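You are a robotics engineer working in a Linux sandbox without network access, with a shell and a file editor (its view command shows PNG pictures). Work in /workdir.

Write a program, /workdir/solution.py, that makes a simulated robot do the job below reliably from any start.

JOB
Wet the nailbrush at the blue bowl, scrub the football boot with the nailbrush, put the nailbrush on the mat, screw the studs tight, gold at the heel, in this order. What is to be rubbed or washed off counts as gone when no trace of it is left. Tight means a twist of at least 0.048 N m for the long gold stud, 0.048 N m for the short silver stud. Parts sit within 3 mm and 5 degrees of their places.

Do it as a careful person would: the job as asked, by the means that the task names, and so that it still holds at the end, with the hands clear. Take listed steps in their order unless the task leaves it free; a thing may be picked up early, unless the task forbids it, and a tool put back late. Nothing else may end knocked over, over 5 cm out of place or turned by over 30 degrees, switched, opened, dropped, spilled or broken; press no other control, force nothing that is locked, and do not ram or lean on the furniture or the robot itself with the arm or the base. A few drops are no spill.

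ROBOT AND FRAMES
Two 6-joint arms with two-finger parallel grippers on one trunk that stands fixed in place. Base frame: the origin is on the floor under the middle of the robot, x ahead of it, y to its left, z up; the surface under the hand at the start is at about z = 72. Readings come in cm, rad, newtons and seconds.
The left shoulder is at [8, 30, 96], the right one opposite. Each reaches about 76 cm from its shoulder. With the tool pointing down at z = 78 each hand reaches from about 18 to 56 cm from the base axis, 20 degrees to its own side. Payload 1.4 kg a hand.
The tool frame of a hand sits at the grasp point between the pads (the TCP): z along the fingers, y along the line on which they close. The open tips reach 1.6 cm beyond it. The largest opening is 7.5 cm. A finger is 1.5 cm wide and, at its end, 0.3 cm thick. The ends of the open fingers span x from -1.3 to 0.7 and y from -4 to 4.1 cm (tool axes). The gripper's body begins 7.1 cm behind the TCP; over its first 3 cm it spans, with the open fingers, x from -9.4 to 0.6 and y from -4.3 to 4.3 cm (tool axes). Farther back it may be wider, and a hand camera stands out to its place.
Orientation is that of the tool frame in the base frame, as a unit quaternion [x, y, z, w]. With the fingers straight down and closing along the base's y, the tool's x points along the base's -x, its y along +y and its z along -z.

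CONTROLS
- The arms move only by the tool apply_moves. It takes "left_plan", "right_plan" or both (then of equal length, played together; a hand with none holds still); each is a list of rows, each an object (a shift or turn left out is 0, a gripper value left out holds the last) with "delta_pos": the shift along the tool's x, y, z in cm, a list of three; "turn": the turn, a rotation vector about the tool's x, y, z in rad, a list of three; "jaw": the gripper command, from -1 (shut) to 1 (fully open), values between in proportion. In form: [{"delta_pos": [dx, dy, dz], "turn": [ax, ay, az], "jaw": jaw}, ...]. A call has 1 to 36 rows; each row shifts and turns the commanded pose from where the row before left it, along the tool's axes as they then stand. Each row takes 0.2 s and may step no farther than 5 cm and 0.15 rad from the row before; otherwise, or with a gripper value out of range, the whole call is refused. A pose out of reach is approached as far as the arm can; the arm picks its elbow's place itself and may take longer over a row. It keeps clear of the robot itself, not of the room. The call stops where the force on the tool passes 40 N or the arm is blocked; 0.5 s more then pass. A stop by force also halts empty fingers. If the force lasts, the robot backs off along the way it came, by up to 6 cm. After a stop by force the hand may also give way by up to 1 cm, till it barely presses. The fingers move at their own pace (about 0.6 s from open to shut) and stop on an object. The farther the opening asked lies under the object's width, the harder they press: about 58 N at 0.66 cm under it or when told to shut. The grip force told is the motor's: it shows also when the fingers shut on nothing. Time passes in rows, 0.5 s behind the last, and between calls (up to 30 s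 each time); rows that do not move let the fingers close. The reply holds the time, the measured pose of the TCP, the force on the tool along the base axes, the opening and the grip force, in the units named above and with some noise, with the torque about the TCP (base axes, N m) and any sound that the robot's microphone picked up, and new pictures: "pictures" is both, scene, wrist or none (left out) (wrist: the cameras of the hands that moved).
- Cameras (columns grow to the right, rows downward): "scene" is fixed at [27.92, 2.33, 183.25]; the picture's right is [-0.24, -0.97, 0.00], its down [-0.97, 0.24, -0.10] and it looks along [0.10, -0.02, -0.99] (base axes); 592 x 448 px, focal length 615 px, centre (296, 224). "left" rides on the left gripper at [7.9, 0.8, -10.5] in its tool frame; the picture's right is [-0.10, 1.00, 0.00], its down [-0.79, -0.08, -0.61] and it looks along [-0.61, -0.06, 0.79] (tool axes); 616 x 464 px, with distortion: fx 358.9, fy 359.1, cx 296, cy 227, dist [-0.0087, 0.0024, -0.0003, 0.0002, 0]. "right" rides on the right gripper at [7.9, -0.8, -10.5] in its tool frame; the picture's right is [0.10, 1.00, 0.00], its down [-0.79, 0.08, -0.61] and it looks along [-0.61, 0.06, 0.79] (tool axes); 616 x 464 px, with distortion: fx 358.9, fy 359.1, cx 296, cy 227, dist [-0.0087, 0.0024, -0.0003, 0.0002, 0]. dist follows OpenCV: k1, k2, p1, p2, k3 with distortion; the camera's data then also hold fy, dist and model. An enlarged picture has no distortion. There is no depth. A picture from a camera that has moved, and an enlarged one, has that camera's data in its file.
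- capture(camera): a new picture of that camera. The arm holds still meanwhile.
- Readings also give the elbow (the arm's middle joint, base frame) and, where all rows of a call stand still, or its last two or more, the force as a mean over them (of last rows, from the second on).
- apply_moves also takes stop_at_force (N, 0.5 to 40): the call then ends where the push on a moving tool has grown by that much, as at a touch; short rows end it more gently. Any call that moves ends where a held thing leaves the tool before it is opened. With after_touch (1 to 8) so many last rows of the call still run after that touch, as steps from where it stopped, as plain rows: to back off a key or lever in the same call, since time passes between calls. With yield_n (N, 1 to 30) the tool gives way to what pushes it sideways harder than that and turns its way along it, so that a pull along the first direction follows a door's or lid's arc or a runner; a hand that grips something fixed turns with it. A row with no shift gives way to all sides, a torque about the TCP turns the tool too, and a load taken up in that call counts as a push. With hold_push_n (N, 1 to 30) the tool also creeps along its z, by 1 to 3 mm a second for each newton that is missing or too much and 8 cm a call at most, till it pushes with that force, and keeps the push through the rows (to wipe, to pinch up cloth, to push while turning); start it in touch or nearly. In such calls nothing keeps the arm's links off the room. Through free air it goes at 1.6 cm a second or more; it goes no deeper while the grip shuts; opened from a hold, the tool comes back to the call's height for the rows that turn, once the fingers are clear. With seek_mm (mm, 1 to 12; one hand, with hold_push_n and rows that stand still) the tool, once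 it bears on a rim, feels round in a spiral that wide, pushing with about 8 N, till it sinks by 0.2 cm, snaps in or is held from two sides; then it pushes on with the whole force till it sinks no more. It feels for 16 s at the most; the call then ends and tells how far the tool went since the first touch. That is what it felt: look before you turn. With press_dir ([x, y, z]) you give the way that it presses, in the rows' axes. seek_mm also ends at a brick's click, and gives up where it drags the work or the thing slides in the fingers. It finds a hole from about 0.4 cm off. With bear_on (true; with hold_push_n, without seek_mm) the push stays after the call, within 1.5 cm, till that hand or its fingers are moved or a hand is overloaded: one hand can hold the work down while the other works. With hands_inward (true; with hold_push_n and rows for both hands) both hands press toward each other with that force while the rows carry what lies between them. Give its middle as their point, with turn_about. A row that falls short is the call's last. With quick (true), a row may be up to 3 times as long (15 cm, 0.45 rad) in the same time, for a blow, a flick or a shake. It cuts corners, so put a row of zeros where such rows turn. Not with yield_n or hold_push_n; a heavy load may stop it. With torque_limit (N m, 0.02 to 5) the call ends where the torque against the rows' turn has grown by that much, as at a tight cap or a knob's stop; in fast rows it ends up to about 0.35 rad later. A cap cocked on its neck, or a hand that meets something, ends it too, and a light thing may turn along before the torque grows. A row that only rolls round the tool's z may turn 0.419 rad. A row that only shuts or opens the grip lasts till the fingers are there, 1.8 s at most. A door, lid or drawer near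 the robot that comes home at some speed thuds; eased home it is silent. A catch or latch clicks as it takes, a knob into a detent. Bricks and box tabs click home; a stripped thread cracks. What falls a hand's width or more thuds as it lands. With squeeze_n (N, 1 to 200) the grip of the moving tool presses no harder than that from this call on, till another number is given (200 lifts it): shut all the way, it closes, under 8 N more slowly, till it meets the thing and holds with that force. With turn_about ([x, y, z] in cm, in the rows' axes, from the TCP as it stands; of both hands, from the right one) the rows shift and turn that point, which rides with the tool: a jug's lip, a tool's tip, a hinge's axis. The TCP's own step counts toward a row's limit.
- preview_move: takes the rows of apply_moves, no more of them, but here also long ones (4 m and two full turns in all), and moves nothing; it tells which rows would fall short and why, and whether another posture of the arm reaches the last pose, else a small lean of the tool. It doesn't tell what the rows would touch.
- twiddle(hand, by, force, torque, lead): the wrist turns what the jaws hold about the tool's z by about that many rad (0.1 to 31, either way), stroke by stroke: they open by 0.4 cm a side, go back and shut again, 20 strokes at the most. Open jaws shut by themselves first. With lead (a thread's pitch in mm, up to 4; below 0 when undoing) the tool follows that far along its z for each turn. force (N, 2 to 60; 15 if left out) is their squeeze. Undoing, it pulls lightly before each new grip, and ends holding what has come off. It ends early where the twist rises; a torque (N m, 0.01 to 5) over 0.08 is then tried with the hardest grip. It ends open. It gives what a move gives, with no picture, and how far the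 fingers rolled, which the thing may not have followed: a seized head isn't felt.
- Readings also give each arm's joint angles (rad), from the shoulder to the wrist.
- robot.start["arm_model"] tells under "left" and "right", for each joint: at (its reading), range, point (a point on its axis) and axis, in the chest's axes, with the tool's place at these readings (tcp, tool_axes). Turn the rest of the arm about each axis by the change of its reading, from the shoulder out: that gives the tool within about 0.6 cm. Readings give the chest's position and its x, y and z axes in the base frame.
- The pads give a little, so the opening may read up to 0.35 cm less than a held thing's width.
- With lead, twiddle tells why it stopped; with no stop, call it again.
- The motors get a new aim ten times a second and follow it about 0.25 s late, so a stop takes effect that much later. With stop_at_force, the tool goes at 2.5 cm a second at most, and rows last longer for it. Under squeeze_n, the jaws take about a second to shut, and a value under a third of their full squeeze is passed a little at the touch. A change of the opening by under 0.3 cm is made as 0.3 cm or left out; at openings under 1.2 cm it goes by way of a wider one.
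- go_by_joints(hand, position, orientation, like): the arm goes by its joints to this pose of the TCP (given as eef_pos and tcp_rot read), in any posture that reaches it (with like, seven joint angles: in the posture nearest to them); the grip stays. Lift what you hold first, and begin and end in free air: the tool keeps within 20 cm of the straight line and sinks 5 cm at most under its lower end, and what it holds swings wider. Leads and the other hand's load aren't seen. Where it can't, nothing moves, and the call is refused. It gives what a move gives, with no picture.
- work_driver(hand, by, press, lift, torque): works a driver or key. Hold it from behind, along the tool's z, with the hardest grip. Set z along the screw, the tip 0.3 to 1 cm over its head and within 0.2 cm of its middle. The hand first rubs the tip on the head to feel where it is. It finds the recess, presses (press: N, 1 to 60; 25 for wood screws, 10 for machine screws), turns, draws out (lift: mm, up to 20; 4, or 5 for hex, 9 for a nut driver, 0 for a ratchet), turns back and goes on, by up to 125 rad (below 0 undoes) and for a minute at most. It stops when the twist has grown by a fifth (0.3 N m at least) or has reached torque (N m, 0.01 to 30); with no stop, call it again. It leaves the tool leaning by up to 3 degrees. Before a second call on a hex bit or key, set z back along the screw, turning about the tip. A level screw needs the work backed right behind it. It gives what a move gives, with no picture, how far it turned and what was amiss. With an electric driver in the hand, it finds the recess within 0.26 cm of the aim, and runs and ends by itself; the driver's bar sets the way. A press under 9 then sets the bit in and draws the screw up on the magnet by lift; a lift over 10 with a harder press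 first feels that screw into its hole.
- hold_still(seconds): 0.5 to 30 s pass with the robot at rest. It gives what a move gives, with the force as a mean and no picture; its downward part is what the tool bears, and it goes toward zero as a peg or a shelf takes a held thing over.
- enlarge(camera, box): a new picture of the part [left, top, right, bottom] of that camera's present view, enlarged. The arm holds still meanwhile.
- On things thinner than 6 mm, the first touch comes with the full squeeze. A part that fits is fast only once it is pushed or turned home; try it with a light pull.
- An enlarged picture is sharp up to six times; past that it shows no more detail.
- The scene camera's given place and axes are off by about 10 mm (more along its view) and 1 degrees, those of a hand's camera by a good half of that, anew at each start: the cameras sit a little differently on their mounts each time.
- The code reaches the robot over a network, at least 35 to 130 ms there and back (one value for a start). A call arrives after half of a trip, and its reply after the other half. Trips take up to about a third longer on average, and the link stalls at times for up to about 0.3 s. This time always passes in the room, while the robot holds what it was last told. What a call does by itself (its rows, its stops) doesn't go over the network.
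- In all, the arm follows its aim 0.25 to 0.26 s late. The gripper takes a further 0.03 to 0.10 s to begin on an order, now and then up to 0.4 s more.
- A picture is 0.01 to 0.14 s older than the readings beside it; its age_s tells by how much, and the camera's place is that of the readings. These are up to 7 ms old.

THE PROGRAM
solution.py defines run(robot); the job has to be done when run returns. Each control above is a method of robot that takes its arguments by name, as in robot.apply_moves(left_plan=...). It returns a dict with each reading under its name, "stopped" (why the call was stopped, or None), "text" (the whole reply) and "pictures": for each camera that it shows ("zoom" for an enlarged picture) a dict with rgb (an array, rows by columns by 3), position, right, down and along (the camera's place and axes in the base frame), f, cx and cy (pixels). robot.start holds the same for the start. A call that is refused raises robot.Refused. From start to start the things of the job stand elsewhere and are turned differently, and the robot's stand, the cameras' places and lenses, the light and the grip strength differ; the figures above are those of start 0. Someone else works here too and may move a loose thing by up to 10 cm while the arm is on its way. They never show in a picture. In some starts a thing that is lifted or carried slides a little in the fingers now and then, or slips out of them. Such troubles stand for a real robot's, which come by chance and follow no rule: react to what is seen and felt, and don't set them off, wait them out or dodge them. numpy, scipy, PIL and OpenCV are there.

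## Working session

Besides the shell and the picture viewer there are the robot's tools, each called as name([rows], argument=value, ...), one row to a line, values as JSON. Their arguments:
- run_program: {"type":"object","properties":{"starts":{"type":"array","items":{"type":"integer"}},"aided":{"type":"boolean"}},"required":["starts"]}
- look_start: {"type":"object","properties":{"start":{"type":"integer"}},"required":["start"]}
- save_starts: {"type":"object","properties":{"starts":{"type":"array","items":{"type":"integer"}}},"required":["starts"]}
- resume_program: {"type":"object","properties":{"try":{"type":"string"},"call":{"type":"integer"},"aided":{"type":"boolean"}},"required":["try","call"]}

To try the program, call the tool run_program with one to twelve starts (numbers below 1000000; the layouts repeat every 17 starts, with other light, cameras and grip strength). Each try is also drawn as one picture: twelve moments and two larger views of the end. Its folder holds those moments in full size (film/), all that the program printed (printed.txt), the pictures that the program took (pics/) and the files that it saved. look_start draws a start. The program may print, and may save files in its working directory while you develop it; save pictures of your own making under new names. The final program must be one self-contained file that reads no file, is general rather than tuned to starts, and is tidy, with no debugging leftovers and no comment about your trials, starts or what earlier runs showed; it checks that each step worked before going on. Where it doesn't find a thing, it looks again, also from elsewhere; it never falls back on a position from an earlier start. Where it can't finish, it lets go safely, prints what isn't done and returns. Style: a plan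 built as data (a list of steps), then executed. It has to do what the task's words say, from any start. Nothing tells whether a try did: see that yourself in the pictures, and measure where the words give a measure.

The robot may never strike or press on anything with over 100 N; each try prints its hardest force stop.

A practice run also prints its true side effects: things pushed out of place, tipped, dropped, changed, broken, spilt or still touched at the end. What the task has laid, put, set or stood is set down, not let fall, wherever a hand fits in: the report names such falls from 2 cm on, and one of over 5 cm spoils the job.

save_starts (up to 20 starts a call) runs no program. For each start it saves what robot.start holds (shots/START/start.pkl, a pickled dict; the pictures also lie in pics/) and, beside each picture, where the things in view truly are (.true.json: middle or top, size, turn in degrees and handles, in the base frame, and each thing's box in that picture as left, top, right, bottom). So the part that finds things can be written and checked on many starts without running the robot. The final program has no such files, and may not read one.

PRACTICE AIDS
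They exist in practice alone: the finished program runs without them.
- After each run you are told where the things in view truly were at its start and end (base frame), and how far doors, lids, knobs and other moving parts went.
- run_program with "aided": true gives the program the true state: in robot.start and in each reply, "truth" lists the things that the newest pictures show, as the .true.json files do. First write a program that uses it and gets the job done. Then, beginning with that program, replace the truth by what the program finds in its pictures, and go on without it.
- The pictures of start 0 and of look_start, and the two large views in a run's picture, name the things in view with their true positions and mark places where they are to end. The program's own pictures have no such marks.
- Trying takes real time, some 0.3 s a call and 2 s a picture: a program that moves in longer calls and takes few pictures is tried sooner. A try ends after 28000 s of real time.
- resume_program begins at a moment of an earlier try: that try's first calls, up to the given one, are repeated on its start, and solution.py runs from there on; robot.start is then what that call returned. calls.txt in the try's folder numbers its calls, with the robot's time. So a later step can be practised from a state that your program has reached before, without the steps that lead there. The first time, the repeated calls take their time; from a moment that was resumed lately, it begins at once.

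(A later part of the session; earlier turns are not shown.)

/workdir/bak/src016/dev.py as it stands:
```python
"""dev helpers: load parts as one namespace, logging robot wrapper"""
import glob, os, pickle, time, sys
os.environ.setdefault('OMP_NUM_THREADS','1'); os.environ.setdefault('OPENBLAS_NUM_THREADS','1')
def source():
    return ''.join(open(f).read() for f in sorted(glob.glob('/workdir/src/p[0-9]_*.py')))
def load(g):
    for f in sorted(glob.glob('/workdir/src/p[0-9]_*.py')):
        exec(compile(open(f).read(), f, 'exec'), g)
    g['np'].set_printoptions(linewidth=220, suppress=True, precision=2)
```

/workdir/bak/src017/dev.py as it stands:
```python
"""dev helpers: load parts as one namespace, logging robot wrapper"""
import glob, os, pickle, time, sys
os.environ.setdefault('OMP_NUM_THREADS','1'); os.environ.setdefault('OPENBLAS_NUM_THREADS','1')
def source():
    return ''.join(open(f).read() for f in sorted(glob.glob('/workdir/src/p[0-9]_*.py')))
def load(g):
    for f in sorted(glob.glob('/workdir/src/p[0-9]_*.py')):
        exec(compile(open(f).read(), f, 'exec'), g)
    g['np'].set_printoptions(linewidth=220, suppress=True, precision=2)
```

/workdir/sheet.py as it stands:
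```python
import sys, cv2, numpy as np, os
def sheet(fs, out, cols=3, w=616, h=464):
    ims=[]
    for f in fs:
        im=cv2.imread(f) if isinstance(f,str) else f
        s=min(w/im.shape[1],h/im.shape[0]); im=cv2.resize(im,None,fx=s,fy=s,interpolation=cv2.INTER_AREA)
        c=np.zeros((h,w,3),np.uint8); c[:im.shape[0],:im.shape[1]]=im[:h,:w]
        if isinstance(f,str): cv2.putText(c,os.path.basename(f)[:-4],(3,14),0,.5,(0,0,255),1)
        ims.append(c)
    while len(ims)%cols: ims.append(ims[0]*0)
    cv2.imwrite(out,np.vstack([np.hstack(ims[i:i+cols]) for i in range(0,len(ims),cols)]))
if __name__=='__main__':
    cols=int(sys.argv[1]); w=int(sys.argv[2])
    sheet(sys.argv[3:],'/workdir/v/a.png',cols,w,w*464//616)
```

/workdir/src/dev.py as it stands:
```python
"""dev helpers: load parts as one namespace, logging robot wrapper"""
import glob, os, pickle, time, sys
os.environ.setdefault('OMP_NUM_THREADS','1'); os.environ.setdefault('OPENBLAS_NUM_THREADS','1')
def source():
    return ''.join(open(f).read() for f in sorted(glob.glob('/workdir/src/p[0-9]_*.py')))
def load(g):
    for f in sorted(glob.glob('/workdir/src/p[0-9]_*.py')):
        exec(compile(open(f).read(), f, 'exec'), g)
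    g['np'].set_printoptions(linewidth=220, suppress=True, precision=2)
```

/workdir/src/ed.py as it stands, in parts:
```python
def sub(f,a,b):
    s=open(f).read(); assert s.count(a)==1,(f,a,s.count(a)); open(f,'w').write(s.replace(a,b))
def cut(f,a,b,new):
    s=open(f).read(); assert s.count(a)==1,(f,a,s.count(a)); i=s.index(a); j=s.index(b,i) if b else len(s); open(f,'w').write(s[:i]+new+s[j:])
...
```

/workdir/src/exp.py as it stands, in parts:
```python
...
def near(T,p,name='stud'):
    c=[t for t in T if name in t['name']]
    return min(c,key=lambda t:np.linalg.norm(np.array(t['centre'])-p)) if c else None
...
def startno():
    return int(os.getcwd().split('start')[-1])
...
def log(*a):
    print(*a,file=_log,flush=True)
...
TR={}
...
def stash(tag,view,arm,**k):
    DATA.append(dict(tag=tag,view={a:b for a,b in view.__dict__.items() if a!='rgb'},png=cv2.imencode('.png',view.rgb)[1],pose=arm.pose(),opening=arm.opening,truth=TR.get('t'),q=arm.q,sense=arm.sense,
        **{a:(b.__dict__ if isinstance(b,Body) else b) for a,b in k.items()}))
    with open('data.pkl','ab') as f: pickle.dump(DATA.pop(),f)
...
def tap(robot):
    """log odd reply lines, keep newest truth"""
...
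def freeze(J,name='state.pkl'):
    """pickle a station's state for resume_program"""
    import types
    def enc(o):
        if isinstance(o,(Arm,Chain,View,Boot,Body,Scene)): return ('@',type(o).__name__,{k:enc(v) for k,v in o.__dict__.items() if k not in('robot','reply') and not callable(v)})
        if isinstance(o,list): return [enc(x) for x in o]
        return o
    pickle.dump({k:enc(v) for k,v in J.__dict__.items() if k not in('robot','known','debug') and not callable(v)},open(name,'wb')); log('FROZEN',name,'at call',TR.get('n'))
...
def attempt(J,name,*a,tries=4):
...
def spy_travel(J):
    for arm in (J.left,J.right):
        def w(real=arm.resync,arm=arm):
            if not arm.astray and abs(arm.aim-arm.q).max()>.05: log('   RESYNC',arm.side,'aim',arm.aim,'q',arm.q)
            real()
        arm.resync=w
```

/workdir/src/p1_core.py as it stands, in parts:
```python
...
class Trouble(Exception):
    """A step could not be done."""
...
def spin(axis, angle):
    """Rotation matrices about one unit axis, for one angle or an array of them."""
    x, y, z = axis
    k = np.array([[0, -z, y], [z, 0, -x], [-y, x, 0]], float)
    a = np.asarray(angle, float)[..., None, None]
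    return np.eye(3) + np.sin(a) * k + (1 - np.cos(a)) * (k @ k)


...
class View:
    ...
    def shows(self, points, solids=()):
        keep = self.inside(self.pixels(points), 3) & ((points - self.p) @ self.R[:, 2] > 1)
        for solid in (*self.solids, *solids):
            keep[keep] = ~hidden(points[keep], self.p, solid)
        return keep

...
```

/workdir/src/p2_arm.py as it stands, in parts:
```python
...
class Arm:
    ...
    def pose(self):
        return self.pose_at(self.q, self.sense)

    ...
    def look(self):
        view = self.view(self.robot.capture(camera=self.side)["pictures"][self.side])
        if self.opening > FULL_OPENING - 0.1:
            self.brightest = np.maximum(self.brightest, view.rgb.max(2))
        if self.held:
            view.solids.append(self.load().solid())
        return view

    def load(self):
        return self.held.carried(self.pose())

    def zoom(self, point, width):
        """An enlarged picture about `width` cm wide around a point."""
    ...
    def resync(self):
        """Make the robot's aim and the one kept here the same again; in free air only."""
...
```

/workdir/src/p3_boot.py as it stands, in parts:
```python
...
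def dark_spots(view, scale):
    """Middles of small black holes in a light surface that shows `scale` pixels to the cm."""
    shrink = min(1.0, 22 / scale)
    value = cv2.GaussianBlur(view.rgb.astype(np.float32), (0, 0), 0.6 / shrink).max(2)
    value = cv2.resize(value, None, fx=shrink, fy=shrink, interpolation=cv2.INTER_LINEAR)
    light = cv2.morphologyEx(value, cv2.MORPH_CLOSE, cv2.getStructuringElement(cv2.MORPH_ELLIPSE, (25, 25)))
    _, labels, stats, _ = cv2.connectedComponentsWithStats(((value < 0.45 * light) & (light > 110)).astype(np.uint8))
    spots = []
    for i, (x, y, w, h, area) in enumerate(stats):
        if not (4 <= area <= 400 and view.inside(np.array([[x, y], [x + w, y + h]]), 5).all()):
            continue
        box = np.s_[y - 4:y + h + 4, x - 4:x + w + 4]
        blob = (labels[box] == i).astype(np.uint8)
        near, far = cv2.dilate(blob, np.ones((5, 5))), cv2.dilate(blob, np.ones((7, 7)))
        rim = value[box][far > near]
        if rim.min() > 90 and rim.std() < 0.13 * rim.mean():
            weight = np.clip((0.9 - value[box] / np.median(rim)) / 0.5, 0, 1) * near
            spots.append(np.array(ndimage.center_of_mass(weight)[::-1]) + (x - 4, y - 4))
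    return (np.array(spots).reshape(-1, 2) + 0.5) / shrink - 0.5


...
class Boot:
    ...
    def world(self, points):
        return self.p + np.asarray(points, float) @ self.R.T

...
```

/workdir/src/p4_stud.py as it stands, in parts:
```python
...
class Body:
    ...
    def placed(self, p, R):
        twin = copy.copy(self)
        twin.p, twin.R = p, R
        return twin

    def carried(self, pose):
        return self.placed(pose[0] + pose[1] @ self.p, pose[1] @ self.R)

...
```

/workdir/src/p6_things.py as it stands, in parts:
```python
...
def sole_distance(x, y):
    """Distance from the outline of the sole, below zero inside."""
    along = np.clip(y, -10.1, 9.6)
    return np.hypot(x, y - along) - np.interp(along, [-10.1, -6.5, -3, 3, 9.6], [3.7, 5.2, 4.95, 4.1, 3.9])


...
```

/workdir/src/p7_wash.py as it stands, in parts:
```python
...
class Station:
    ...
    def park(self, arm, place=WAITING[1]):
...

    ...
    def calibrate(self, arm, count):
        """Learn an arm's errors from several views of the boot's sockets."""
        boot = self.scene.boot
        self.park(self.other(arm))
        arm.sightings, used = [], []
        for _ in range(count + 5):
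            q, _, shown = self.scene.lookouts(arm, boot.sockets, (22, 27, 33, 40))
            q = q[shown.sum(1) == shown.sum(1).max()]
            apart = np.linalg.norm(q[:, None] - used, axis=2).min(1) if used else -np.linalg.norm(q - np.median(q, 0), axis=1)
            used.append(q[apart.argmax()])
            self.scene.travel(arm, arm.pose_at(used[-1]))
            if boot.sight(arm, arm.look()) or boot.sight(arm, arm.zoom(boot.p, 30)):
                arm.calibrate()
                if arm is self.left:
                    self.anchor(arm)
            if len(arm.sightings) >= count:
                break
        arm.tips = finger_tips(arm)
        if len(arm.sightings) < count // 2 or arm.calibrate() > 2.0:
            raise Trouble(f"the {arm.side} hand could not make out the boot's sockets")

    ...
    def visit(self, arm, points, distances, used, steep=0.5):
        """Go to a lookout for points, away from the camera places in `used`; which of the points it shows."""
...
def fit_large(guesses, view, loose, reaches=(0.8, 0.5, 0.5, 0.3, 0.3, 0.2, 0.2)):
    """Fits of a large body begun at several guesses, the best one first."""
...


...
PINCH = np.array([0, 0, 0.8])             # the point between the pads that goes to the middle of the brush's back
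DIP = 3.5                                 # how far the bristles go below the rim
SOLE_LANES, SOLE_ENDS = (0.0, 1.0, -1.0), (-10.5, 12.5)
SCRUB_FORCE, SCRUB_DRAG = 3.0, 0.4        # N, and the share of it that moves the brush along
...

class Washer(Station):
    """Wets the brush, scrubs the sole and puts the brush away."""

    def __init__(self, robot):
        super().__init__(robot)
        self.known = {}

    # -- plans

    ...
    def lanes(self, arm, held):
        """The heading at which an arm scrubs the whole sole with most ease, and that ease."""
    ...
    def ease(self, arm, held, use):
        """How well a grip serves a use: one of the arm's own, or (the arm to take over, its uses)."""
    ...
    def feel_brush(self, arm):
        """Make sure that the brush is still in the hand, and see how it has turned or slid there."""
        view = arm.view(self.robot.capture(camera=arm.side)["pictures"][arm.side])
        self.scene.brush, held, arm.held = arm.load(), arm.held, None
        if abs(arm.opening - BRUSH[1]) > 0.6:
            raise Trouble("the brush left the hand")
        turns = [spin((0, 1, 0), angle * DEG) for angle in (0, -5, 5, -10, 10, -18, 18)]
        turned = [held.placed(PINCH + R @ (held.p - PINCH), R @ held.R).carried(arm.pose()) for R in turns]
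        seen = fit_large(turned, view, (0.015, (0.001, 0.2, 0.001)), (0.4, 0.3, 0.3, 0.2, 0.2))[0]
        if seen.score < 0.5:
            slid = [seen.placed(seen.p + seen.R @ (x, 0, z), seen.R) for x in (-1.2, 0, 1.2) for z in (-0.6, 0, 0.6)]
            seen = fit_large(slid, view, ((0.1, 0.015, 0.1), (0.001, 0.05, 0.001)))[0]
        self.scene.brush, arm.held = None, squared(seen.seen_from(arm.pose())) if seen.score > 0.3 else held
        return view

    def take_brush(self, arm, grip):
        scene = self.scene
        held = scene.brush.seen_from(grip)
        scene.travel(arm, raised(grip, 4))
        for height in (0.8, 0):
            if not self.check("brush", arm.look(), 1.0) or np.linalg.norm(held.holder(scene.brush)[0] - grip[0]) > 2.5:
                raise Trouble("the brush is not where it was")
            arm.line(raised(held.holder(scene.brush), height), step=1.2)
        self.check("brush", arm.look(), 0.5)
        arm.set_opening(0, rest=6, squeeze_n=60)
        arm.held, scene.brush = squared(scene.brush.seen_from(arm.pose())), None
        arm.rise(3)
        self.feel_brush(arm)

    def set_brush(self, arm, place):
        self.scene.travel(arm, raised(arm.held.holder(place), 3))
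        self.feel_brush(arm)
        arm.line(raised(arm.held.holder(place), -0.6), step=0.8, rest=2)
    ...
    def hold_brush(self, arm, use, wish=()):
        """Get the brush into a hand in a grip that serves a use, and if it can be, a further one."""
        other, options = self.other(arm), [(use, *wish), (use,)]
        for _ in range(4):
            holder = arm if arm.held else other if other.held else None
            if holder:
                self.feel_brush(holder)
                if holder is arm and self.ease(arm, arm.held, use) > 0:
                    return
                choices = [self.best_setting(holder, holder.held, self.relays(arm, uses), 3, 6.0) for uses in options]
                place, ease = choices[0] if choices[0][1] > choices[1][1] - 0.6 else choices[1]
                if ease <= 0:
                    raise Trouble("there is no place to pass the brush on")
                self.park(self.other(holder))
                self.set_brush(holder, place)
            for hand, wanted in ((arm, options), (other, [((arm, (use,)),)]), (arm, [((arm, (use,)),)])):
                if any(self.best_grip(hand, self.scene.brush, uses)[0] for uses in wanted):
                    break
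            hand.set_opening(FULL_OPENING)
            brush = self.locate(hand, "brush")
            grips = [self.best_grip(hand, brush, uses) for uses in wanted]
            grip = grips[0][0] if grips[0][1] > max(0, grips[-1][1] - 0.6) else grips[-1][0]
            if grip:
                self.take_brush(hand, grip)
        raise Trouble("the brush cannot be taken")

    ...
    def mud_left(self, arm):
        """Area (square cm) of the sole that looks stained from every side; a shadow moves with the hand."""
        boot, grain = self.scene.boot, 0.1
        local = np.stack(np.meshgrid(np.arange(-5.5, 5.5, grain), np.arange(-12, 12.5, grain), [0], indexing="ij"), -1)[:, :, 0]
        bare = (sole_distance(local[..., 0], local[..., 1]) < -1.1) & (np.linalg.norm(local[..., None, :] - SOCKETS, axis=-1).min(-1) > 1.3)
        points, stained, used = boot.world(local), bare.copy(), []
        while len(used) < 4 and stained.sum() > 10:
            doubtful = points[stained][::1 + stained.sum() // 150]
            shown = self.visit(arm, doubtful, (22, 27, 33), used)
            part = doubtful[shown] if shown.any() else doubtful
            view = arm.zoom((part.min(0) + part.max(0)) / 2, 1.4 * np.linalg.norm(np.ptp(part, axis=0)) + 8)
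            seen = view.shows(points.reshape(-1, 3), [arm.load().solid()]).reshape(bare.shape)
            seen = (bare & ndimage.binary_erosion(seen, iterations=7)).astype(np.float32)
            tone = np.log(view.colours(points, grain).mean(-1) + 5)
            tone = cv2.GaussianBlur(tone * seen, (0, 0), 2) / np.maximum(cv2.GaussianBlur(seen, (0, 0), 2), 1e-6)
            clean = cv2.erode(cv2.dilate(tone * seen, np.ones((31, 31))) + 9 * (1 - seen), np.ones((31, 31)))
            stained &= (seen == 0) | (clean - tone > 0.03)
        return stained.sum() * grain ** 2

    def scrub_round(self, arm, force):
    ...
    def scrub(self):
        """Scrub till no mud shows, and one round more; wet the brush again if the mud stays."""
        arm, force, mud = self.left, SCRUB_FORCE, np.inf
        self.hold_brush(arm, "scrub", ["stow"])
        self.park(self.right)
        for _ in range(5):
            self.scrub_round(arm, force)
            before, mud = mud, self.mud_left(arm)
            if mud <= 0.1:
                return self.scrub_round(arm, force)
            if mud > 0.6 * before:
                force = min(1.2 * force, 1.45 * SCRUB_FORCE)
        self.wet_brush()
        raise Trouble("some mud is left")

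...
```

```bash
cd /workdir; grep -vE "^    !" runs/021_start26/log.txt | tail -22 | cut -c1-190; echo; grep -vE "^    !" runs/021_start30/log.txt | tail -40 | head -16| cut -c1-190; ls runs/021_start26/pics | tail -12; ls runs/021_start12/pics | grep zoom | head -5
```

```text
t88 #61 set_brush right
   fit 14 brush 0.63 [59.9   7.93 90.27] y16 t1.5 moved [ 0.   -0.01  0.  ] truth [58.7, 6.7, 90.4] y-165.0 t1
t102 #69 locate left brush
   fit 15 brush 0.38 [60.25  7.7  88.24] y16 t0.0 moved [ 0.37 -0.3  -0.01] truth [59.5, 6.3, 88.2] y-165.0 t0
t113 #72 take_brush left
   fit 16 brush 0.57 [60.54  7.74 88.22] y16 t0.0 moved [ 0.3   0.04 -0.02] truth [59.5, 6.3, 88.2] y-165.0 t0
   fit 17 brush 0.56 [60.58  7.64 88.22] y16 t0.0 moved [ 0.03 -0.11 -0.  ] truth [59.5, 6.3, 88.2] y-165.0 t0
   fit 18 brush 0.57 [60.6   7.71 88.24] y16 t0.1 moved [0.01 0.07 0.02] truth [59.5, 6.3, 88.2] y-165.0 t0
   fit 19 brush 0.59 [60.42  7.79 90.34] y16 t0.8 moved [0.01 0.   0.01] truth [59.3, 6.4, 90.3] y-165.0 t1
   fit 20 brush 0.60 [60.43  7.8  90.34] y16 t0.9 moved [ 0. -0.  0.] truth [59.3, 6.5, 90.3] y-165.0 t1
t123 #82 scrub_round left 3.0
   fit 21 brush 0.54 [60.21 15.76 90.05] y-5 t1.3 moved [ 0.   -0.    0.01] truth [59.3, 14.4, 90.0] y174.0 t2
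   fit 22 brush 0.57 [60.36 14.98 90.03] y-6 t0.7 moved [ 0.03 -0.01 -0.01] truth [59.3, 13.7, 90.0] y173.0 t1
MUD 4.4 truth [60.0, 14.0, 82.0] y-90.0 t0
t184 #100 scrub_round left 3.0
   fit 23 brush 0.37 [60.39 15.51 89.98] y-5 t14.0 moved [-0.27  0.02  0.  ] truth [59.4, 14.3, 89.0] y174.0 t1
   fit 24 brush 0.48 [60.38 15.51 90.52] y-5 t21.4 moved [ 0.78 -0.07  1.34] truth [59.4, 14.3, 89.0] y174.0 t1
TROUBLE scrub the left arm cannot reach there ['scrub', 'scrub_round', 'push', 'aims']
t188 #103 hold_brush left scrub
   fit 25 brush 0.48 [60.39 15.46 90.45] y-5 t21.4 moved [-0.   -0.01 -0.  ] truth [59.4, 14.3, 89.0] y174.0 t1
   fit 26 brush 0.48 [60.41 15.46 90.44] y-5 t21.5 moved [ 0.91 -0.09  0.99] truth [59.4, 14.3, 89.0] y174.0 t1
TROUBLE scrub there is no place to pass the brush on ['scrub', 'hold_brush']

   fit 23 brush 0.43 [59.7  19.33 90.09] y-2 t6.6 moved [ 1.22 -0.04  0.71] truth [59.5, 19.5, 89.6] y-1.0 t1
   fit 24 brush 0.40 [59.83 18.84 90.7 ] y-2 t2.7 moved [-0.03 -0.02  0.02] truth [59.5, 19.3, 90.2] y0.0 t6
   fit 25 brush 0.46 [59.89 18.82 90.83] y-2 t4.5 moved [ 1.17 -0.05  0.78] truth [59.5, 19.3, 90.2] y0.0 t6
MUD 4.4 truth [60.1, 18.8, 82.0] y-90.0 t0
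t176 #97 scrub_round left 3.0
TROUBLE scrub the left arm cannot reach there ['scrub', 'scrub_round', 'travel']
t176 #97 hold_brush left scrub
   fit 26 brush 0.40 [56.2  13.99 94.06] y31 t5.8 moved [ 0.01 -0.02 -0.01] truth [56.1, 13.9, 93.6] y32.0 t4
   fit 27 brush 0.44 [56.16 13.95 93.94] y31 t4.2 moved [0.97 0.57 0.61] truth [56.1, 13.9, 93.6] y32.0 t4
t176 #98 set_brush left
   fit 28 brush 0.40 [59.2  13.84 90.23] y-15 t2.4 moved [-0.01 -0.02 -0.02] truth [59.0, 14.4, 89.7] y-13.0 t10
   fit 29 brush 0.49 [59.18 13.83 90.13] y-15 t3.3 moved [ 1.2  -0.33  0.45] truth [59.0, 14.4, 89.7] y-13.0 t10
t187 #106 locate left brush
   fit 30 brush 0.45 [59.56 13.72 88.23] y-14 t0.0 moved [ 0.37  0.03 -0.02] truth [59.7, 14.2, 88.2] y-13.0 t0
t189 #108 take_brush left
   fit 31 brush 0.62 [59.71 13.76 88.23] y-14 t0.0 moved [ 0.15  0.04 -0.  ] truth [59.7, 14.2, 88.2] y-13.0 t0
117_zoom.json
117_zoom.png
119_zoom.json
119_zoom.png
121_zoom.json
121_zoom.png
123_zoom.json
123_zoom.png
126_left.json
126_left.png
128_left.json
128_left.png
024_zoom.json
024_zoom.png
027_zoom.json
027_zoom.png
031_zoom.json
```

```bash
cd /workdir; python3 sheet.py 3 500 runs/021_start26/fit022.jpg runs/021_start26/fit023.jpg runs/021_start26/fit024.jpg runs/021_start30/fit023.jpg runs/021_start30/fit025.jpg runs/021_start30/fit029.jpg; grep -vE "^    !" runs/021_start30/log.txt | grep -B12 -m1 "^MUD" | cut -c1-150
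```

```text
   fit 16 brush 0.48 [ 46.4  -13.31  74.18] y-90 t0.0 moved [ 0.32 -0.24  0.03] truth [46.8, -12.6, 74.1] y-90.0 t0
t107 #69 take_brush left
   fit 17 brush 0.54 [ 46.3  -13.43  74.27] y-91 t0.2 moved [-0.09 -0.11  0.1 ] truth [46.8, -12.6, 74.1] y-90.0 t0
   fit 18 brush 0.55 [ 46.28 -13.31  74.34] y-91 t0.3 moved [-0.02  0.11  0.07] truth [46.8, -12.6, 74.1] y-90.0 t0
   fit 19 brush 0.57 [ 46.28 -13.38  74.36] y-91 t0.4 moved [-0.   -0.06  0.02] truth [46.8, -12.6, 74.1] y-90.0 t0
   fit 20 brush 0.58 [ 46.21 -13.27  77.04] y-91 t0.5 moved [ 0.   -0.    0.01] truth [46.6, -12.5, 76.8] y-90.0 t0
   fit 21 brush 0.59 [ 46.21 -13.27  77.04] y-91 t0.5 moved [ 0. -0.  0.] truth [46.6, -12.5, 76.8] y-90.0 t0
t116 #79 scrub_round left 3.0
   fit 22 brush 0.40 [59.59 19.33 90.1 ] y-2 t6.0 moved [-0.14  0.01  0.01] truth [59.5, 19.5, 89.6] y-1.0 t1
   fit 23 brush 0.43 [59.7  19.33 90.09] y-2 t6.6 moved [ 1.22 -0.04  0.71] truth [59.5, 19.5, 89.6] y-1.0 t1
   fit 24 brush 0.40 [59.83 18.84 90.7 ] y-2 t2.7 moved [-0.03 -0.02  0.02] truth [59.5, 19.3, 90.2] y0.0 t6
   fit 25 brush 0.46 [59.89 18.82 90.83] y-2 t4.5 moved [ 1.17 -0.05  0.78] truth [59.5, 19.3, 90.2] y0.0 t6
MUD 4.4 truth [60.1, 18.8, 82.0] y-90.0 t0
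```

View /workdir/v/a.png

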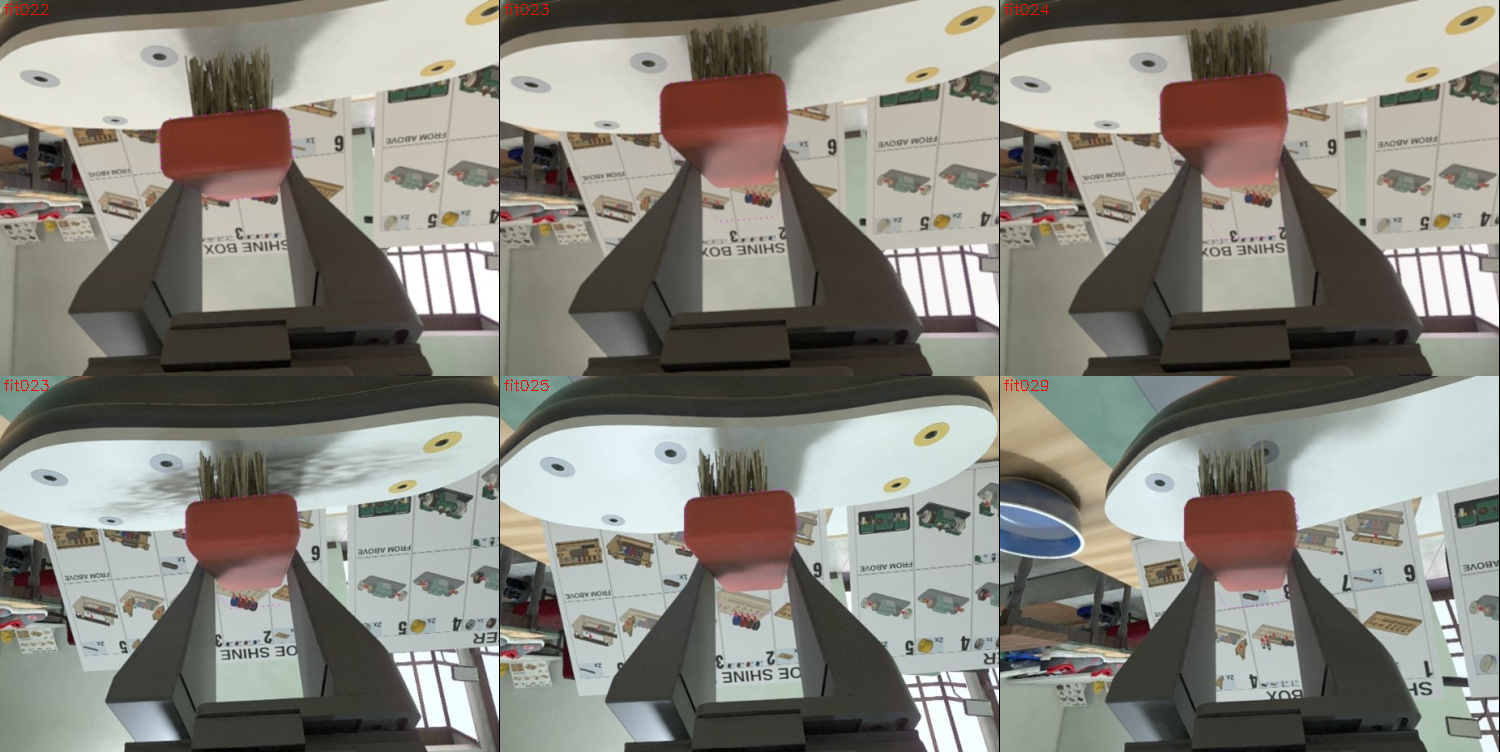

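```bash
cd /workdir; cp -r src bak/src021
cat > /tmp/e.py <<'E'
exec(open('/workdir/src/ed.py').read())
sub(W,"ndimage.binary_erosion(seen, iterations=7)","ndimage.binary_erosion(seen, iterations=7, border_value=1)")
sub(W,"(-10.5, 12.5)","(-10.2, 11.7)")
sub(B,"        if rim.min() > 90 and rim.std() < 0.13 * rim.mean():","        if rim.min() > 90 and rim.std() < 0.13 * rim.mean() and value[box].min() < 0.8 * rim.min():")
cut(W,"        turns = [spin((0, 1, 0), angle * DEG)","        self.scene.brush, arm.held = None, squared",'''
        def fit(angles, slides, loose):
            turned = [held.placed(PINCH + R @ (held.p - PINCH), R @ held.R) for R in spin((0, 1, 0), np.array(angles) * DEG)]
            starts = [brush.placed(brush.p + brush.R @ slide, brush.R).carried(arm.pose()) for brush in turned for slide in slides]
            return fit_large(starts, view, loose, (0.4, 0.3, 0.3, 0.2, 0.2))[0]

        seen = fit((0, -5, 5, -10, 10, -18, 18), [(0, 0, 0)], (0.015, (0.001, 0.2, 0.001)))
        if seen.score < 0.52:
            slid = fit((0, -8, 8), list(itertools.product((-1, 0, 1), [0], (-1.1, -0.5, 0))), ((0.1, 0.015, 0.1), (0.001, 0.05, 0.001)))
            seen = slid if slid.score > seen.score + 0.02 else seen
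''')
sub(W,"if holder is arm and self.ease(arm, arm.held, use) > 0:","if holder is arm and firm(arm.held) and self.ease(arm, arm.held, use) > 0:")
sub(W,"class Washer(Station):",'''def firm(held):
    """Whether the pads still cover enough of the brush's back."""
    return (PINCH - held.middle) @ held.axis < 0.4


class Washer(Station):''')
sub(W,'''        self.feel_brush(arm)
        arm.resync()
        poses''','''        self.feel_brush(arm)
        if not firm(arm.held):
            raise Trouble("the brush has slid in the fingers")
        arm.resync()
        poses''')
sub(W,'''        self.hold_brush(arm, "scrub", ["stow"])
        self.park(self.right)
        for _ in range(5):
            self.scrub_round(arm, force)''','''        for _ in range(5):
            self.scrub_round(arm, force)''')
sub(W,'''        boot = self.scene.boot
        yaw = self.lanes(arm, arm.held)[0]
''','''        self.hold_brush(arm, "scrub", ["stow"])
        self.park(self.right)
        boot, yaw = self.scene.boot, self.lanes(arm, arm.held)[0]
''')
E
python3 /tmp/e.py; cat src/ed.py; sed -n '/def feel_brush/,/return view/p' src/p7_wash.py; cat runs/012_start1/solution.py
```

```text
def sub(f,a,b):
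    s=open(f).read(); assert s.count(a)==1,(f,a,s.count(a)); open(f,'w').write(s.replace(a,b))
def cut(f,a,b,new):
    s=open(f).read(); assert s.count(a)==1,(f,a,s.count(a)); i=s.index(a); j=s.index(b,i) if b else len(s); open(f,'w').write(s[:i]+new+s[j:])
C,A,B,D,S,T,W,F,P=['/workdir/src/'+n+'.py' for n in('p1_core','p2_arm','p3_boot','p4_stud','p5_space','p6_things','p7_wash','p8_fit','p9_plan')]
    def feel_brush(self, arm):
        """Make sure that the brush is still in the hand, and see how it has turned or slid there."""
        view = arm.view(self.robot.capture(camera=arm.side)["pictures"][arm.side])
        self.scene.brush, held, arm.held = arm.load(), arm.held, None
        if abs(arm.opening - BRUSH[1]) > 0.6:
            raise Trouble("the brush left the hand")

        def fit(angles, slides, loose):
            turned = [held.placed(PINCH + R @ (held.p - PINCH), R @ held.R) for R in spin((0, 1, 0), np.array(angles) * DEG)]
            starts = [brush.placed(brush.p + brush.R @ slide, brush.R).carried(arm.pose()) for brush in turned for slide in slides]
            return fit_large(starts, view, loose, (0.4, 0.3, 0.3, 0.2, 0.2))[0]

        seen = fit((0, -5, 5, -10, 10, -18, 18), [(0, 0, 0)], (0.015, (0.001, 0.2, 0.001)))
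        if seen.score < 0.52:
            slid = fit((0, -8, 8), list(itertools.product((-1, 0, 1), [0], (-1.1, -0.5, 0))), ((0.1, 0.015, 0.1), (0.001, 0.05, 0.001)))
            seen = slid if slid.score > seen.score + 0.02 else seen
        self.scene.brush, arm.held = None, squared(seen.seen_from(arm.pose())) if seen.score > 0.3 else held
        return view
import sys; sys.path.insert(0,'/workdir/src')
import dev,pickle,time; dev.load(globals()); exec(open('/workdir/src/exp.py').read())
def run(robot):
    T=robot.start['truth']; b=near(T,0,'boot')['centre']; spy(robot)
    sc=Scene(); boot=sc.boot=sc.board=Boot([b[0],b[1],86.4],0)
    L=Arm(robot,'left'); quick_cal(L,boot,False)
    n=startno(); kind,sock,force,tl={1:('silver',3,10,None),18:('silver',4,10,.06),35:('gold',0,10,.15),52:('gold',1,8,None)}[n]
    lean=45*DEG; G=GRIP
    stud=Stud('silver',[32.6,3.8,73.4],spin(UP,-57*DEG)) if kind=='silver' else Stud('gold',[32.5,24.6,73.4],spin(UP,5*DEG))
    def grasp(s): 
        R=attitude(heading(s.R[:,0]),lean); return s.middle-R@G,R
    L.jaw=-.2
    p,R=grasp(stud); sc.travel(L,(p+[0,0,2.6],R)); L.resync(); L.relax(); stud,_=watch(L,stud,.9)
    L.line(grasp(stud),step=.7); L.settle(grasp(stud),G,tries=3); L.relax()
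    for i in range(5):
        stud,_=watch(L,stud); h=stud.seen_from(L.pose()).middle-G
        if abs(h[1])<.035 and np.linalg.norm(h)<.15: break
        L.settle(grasp(stud),G,(.12,.025,.12),L.pose()[1],tries=3); L.relax(); say('centre',L,G,stud.middle)
    L.set_opening(0,rest=9,squeeze_n=6); L.set_opening(0,rest=3,squeeze_n=40); say('firm',L,G,stud.middle)
    if L.opening<1: return
    held=stud.seen_from(L.pose())
    p,R=L.pose(); L.line((p+[0,0,3],R),step=1); held=watch(L,held.carried(L.pose()))[0].seen_from(L.pose())
    k=boot.sockets[sock]+WASHER_TOP*UP
    lo,hi=swing(sc,L,k,lambda y:upright(held,k,y),2.0); log('swing',lo/DEG,hi/DEG); hi=min(hi,(lo+hi)/2+1); lo=max(lo,hi-2)
    sc.travel(L,upright(held,k+4.5*UP,hi)); L.relax()
    w=find_washer(Sketch(L.zoom(k,3),k),k); log('washer %.2f'%w.score,w.p-k); k=w.p
    for attempt in range(4):
        L.line(upright(held,k+.3*UP,hi),step=.7); L.relax()
        for i in range(4):
            s,sk=watch(L,held.carried(L.pose())); held=s.seen_from(L.pose())
            w=find_washer(Sketch(sk.view,k,sk.solids+[s.solid()]),k); ray=unit(k-sk.view.p); d=w.p-k
            k=k+d-ray*(d@ray); log('washer %.2f'%w.score,d,'tip',s.tip-k)
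            if np.linalg.norm((s.tip-k)[:2])<.07: break
            L.settle(upright(held,k+.25*UP,hi),held.tip,(.04,.04,.15),tries=4); L.relax()
        L.follow([upright(held,k+d*UP,hi) for d in (.05,-.1,-.25,-.4,-.4)]); say('down',L,held.tip,k)
        L.follow(arc(lambda y:upright(held,k-.35*UP,y),hi,lo,.1)); say('first',L,held.tip,k)
        L.follow([upright(held,k+d*UP,lo) for d in (.1,.3,.5,.7)],rest=2); say('lift',L,held.tip,k)
        s,sk=watch(L,held.carried(L.pose()),.9,16*DEG); held=s.seen_from(L.pose())
        w=find_washer(Sketch(sk.view,k,sk.solids+[s.solid()]),k); log('washer %.2f'%w.score,w.p-k,'tip',s.tip-w.p)
        if s.tip[2]-k[2]<.15: log('ENGAGED'); break
        ray=unit(k-sk.view.p); d=w.p-k; k=k+d-ray*(d@ray)
        L.follow(arc(lambda y:upright(held,k+.8*UP,y),lo,hi))
    else: print('never'); return
    total=(hi-lo)/DEG
    L.relax(); L.set_opening(3.0,rest=3); s,_=watch(L,s,.6)
    if s.tilt>8*DEG: print('not engaged'); return
    z=.4
    def turnpose(yaw,z,lean=50*DEG):
        R=attitude(yaw,lean); return k+[0,0,max(z+.425,.6)]-R@G,R
    lo,hi=swing(sc,L,k,lambda y:turnpose(y,0),3.0); log('swing',lo/DEG,hi/DEG); hi=min(hi,(lo+hi)/2+1.6); lo=max(lo,hi-3.2)
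    def cycle(s,force,span,hold=False,tag='',**opt):
        y1=hi-(hi-heading(s.R[:,0]))%(np.pi/3); now=hand_heading(L.pose()[1]); span=min(span,y1-lo)
        if hold: y1=now+wrap(y1-now-.3,np.pi/3)+.3
        poses=arc(lambda y:turnpose(y,z+.2),now,y1)+[turnpose(y1,z)]; nb=len(poses)
        poses+=[turnpose(y1,z)]*(6 if force>=8 else 10)
        L.follow(poses,rest=0,jaws=[-.2]*nb+[-1]*(len(poses)-nb),squeeze_n=force)
        if hold: say('shut',L,G,k)
        L.follow(arc(lambda y:turnpose(y,z-.03),y1,y1-span,.05 if hold else .135),rest=3 if hold else 1,**opt); say(tag+' span %.0f'%(span/DEG),L,G,k)
        if hold: watch(L,s,.6)
        L.jaw=-.2; L.relax(2)
        return watch(L,s.placed(s.p,spin(UP,hand_heading(L.pose()[1]))) if not hold else s,.6)[0]
    last=TR['t']['yaw']; stuck=0
    for st in range(26):
        s=cycle(s,force if total<1850 else 5,180*DEG if total<1700 else 50*DEG,tag='stroke%d'%st,**({'torque_limit':tl} if tl and (st<2 or total>1700) else {})); z=np.clip(s.p[2]-k[2],0,.5); k[:2]+=.5*(s.p-k)[:2]
        d=(last-TR['t']['yaw']+20)%360-20; last=TR['t']['yaw']; total+=d; log('  height %.3f turned %d total %d'%(s.p[2]-k[2],d,total))
        if total>1850 and d<35: break
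    for F in (5,8,8,12,12,16,24,36,58,58):
        s=Stud(kind,k,spin(UP,TR['t']['yaw']*DEG)); z=0
        s=cycle(s,F,30*DEG,True,'F%d'%F)
        d=(last-TR['t']['yaw']+20)%360-20; last=TR['t']['yaw']; total+=d; log('  F',F,'turned %d total %d'%(d,total))
    p,R=L.pose(); L.line((p+[0,0,2.5],R))
```

```bash
cd /workdir; ls runs | grep ^005; ls runs/005_start3/pics | grep png | tr '\n' ' '; python3 - <<'E'
import pickle
T=pickle.load(open('/workdir/layouts.pkl','rb'))
for t in T[3]: print(t)
E
sed -n 1,60p runs/005_start3/solution.py | cut -c1-220
```

```text
005_start0
005_start20
005_start21
005_start22
005_start23
005_start24
005_start27
005_start28
005_start29
005_start31
005_start32
005_start33
{'name': 'nailbrush', 'centre': [38.0, -23.5, 74.1], 'size': [10.5, 3.8, 3.7], 'yaw': 91.0, 'tilt': 0, 'foot_top_z': [72.3, 76.0], 'box': [396, 209, 451, 237]}
{'name': 'blue bowl', 'centre': [58.7, -20.3, 74.5], 'size': [13.2, 12.9, 5.0], 'yaw': -5.0, 'tilt': 0, 'foot_top_z': [72.0, 77.0], 'box': [353, 100, 419, 162]}
{'name': 'football boot', 'centre': [50.0, 14.0, 82.0], 'size': [27.0, 10.3, 8.9], 'yaw': -90.0, 'tilt': 0, 'foot_top_z': [77.5, 86.4], 'box': [157, 148, 296, 218]}
{'name': 'mat', 'top': [36.5, -20.0, 72.3], 'size': [17.0, 10.0], 'yaw': -90.0}
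{'name': 'long gold stud', 'centre': [33.5, 24.5, 73.8], 'size': [2.0, 1.7, 2.4], 'yaw': -76.0, 'tilt': 109, 'foot_top_z': [72.2, 75.4], 'box': [185, 282, 195, 295]}
{'name': 'long gold stud', 'centre': [40.5, 8.6, 74.1], 'size': [2.0, 1.7, 2.4], 'yaw': -23.0, 'tilt': 0, 'foot_top_z': [72.9, 75.3], 'box': [259, 236, 269, 246]}
{'name': 'short silver stud', 'centre': [35.3, 30.7, 73.9], 'size': [2.0, 1.7, 2.0], 'yaw': -113.0, 'tilt': 0, 'foot_top_z': [72.9, 74.9], 'box': [152, 281, 162, 290]}
{'name': 'short silver stud', 'centre': [39.5, 19.3, 73.9], 'size': [2.0, 1.7, 2.0], 'yaw': 62.0, 'tilt': 37, 'foot_top_z': [72.3, 75.4], 'box': [207, 249, 216, 259]}
{'name': 'short silver stud', 'centre': [35.4, 2.2, 73.8], 'size': [2.0, 1.7, 2.0], 'yaw': 48.0, 'tilt': 41, 'foot_top_z': [72.2, 75.4], 'box': [295, 254, 305, 265]}
{'name': 'short silver stud', 'centre': [48.4, -1.2, 73.9], 'size': [2.0, 1.7, 2.0], 'yaw': -46.0, 'tilt': 0, 'foot_top_z': [72.9, 74.9], 'box': [300, 192, 309, 201]}
{'name': 'iron shoe last', 'centre': [50.0, 14.0, 79.0], 'size': [25.0, 11.0, 12.2], 'yaw': -90.0, 'tilt': 0, 'foot_top_z': [72.9, 85.1], 'box': [170, 187, 293, 236]}
{'name': 'small green work board', 'centre': [45.0, 14.0, 72.9], 'size': [44.0, 26.0, 1.8], 'yaw': -90.0, 'tilt': 0, 'foot_top_z': [72.0, 73.8], 'box': [127, 151, 353, 308]}ls: cannot access 'runs/005_start3/pics': No such file or directory
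sed: can't read runs/005_start3/solution.py: No such file or directory
```

```bash
cd /workdir; ls runs/005_start20 runs/005_start20/pics | grep -v json | tr '\n' ' '; cat runs/005_start20/solution.py | cut -c1-200 | head -60
```

```text
runs/005_start20: calls.txt film film.png log.pkl pics printed.txt solution.py  runs/005_start20/pics: 000_left.png 000_right.png 000_scene.png 003_left.png 004_zoom.png 005_left.png 007_zoom.png 008_left.png 009_zoom.png 010_left.png 012_zoom.png 013_left.png 014_zoom.png 015_left.png 016_zoom.png 017_left.png 019_zoom.png 020_left.png 021_zoom.png 022_left.png 024_left.png 025_left.png 027_left.png 028_left.png 032_zoom.png 034_zoom.png 036_zoom.png 038_right.png 040_zoom.png 041_right.png 042_zoom.png 043_right.png 045_zoom.png 046_right.png 047_zoom.png 048_right.png 049_right.png 051_right.png 052_right.png 053_right.png 055_right.png 056_right.png 058_right.png 059_right.png 063_zoom.png 065_zoom.png 067_zoom.png import sys; sys.path.insert(0,'/workdir/src')
from lib0 import *
def px(c,p):
    d=np.array(p)-c['position']; z=d@c['along']; return c['cx']+c['f']*(d@c['right'])/z,c['cy']+c['f']*(d@c['down'])/z
def run(robot):
    log=[]; t0=time.time()
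    T=robot.start['truth']
    boot=np.array([t['centre'] for t in T if t['name']=='football boot'][0])
    try:
        L=Arm(robot,'left',log);Rr=Arm(robot,'right',log)
        def zoom(A,u,v,w,tag):
            h=w*464/616
            u=np.clip(u,w/2,616-w/2);v=np.clip(v,h/2,464-h/2)
            A.note(tag,robot.enlarge(camera=A.h,box=[float(u-w/2),float(v-h/2),float(u+w/2),float(v+h/2)]))
        for A in (L,Rr):
            A.go(A.p+[0,0,6],A.R,'up')
        def view(A,target,yaw,tilt,dist,row):
            R=tool(yaw,tilt); sg=1 if A.h=='left' else -1
            ang=np.radians(37.6)+np.arctan((row-227)/359)
            look=R@np.array([-np.sin(ang),-.06*sg,np.cos(ang)])
            cam=np.array(target)-look*dist
            p=cam-R@[7.9,.8*sg,-10.5]
            if p[2]<90.5 or cam[2]<93 or p[0]<22 or A.K.ik(p,R) is None: return None
            return p,R
        rng=np.random.default_rng(2)
        for A in (L,Rr):
            studs=[t for t in T if 'stud' in t['name'] and (t['centre'][1]>3)==(A is L)]
            for t in studs:
                for side in (-1,1):
                    for k in range(300):
                        c=t['centre'];az=np.arctan2(c[1]-A.K.pt[0][1],c[0]-6)
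                        v=view(A,c,az+side*rng.uniform(.3,.9),rng.uniform(-.2,.3),rng.uniform(24,32),rng.uniform(90,160))
                        if v: break
                    else: continue
                    r=A.go(*v,'sview',still=3,step=4.5,pictures='wrist')
                    u,v=px(r['pictures'][A.h],c)
                    zoom(A,u,v,130,('stud',t))
            n=0
            for k in range(2000):
                c=boot+[-6,0,0];az=np.arctan2(c[1]-A.K.pt[0][1],c[0]-6)
                v=view(A,c,az+rng.uniform(-.7,.7),rng.uniform(-.2,.5),rng.uniform(24,34),rng.uniform(90,130))
                if v:
                    A.go(*v,'view',still=3,step=4.5,pictures='wrist');n+=1
                    if n==5:break
            if A is Rr:
                for t in T:
                    if t['name'] in('nailbrush','blue bowl'):
                      for side in (-1,1):
                        for k in range(300):
                            c=t['centre'];az=np.arctan2(c[1]-A.K.pt[0][1],c[0]-6)
                            v=view(A,c,az+side*rng.uniform(.2,.7),rng.uniform(-.2,.7),rng.uniform(24,36),rng.uniform(90,130))
                            if v: break
                        else: continue
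                        A.go(*v,(t['name'],t),still=3,step=4.5,pictures='wrist')
            sg=1 if A is L else -1
            A.go([36,30*sg if A is L else -15,93],tool(0,-.2),'home',step=4.5)
            for j in (1,0,-.6):
                A.go(A.p,A.R,'jaw',jaw=j,still=2)
                zoom(A,296,195,270 if j==1 else 170,'tips')
            A.go([36,32*sg,95],tool(0,0),'home',step=4.5,jaw=1)
```

```bash
cd /workdir; cat > solution.py <<'E'
import sys; sys.path.insert(0,'/workdir/src')
import dev,pickle,time; dev.load(globals()); exec(open('/workdir/src/exp.py').read())
@guard
def run(robot):
    n=startno(); tap(robot); J=Washer(robot); sc=J.scene; L,A=J.left,J.right; spy_travel(J); T=robot.start['truth']
    attempt(J,'find_things')
    attempt(J,'calibrate',L,7); boot=sc.boot; freeze(J); b=near(T,0,'boot')['centre']; off=boot.p-[b[0],b[1],86.4]; log('off',off,boot.yaw/DEG)
    g=np.array([(x,y,BOARD+1) for x in np.arange(-25,1,3.) for y in np.arange(-22,25,3.)]); g=boot.world(g[sole_distance(g[:,0],g[:,1])>2]); used=[]
    all_=pickle.load(open('/workdir/layouts.pkl','rb'))[n%17]; studs=[t for t in all_ if 'stud' in t['name']]
    P=boot.world(np.array([t['centre'] for t in studs])-[b[0],b[1],86.4]); todo=set(range(6))
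    for i in range(6):
        shown=J.visit(L,g,(24,30),used,.75); v=L.look(); TR['t']=studs; stash('survey',v,L,boot=(boot.p,boot.yaw),new=g[shown],P=P); log('survey',len(g),shown.sum(),v.p,'t',TR['clock'])
        for k in np.nonzero(v.shows(P))[0]:
            if k in todo or i<2:
                todo.discard(k); TR['t']=studs[k]; stash('zoom',L.zoom(P[k],7),L,boot=(boot.p,boot.yaw),P=P[k])
        g=g[~shown]
        if not len(g): break
    log('todo',todo,'cpu',time.process_time())
E
```

```text
(no output)
```

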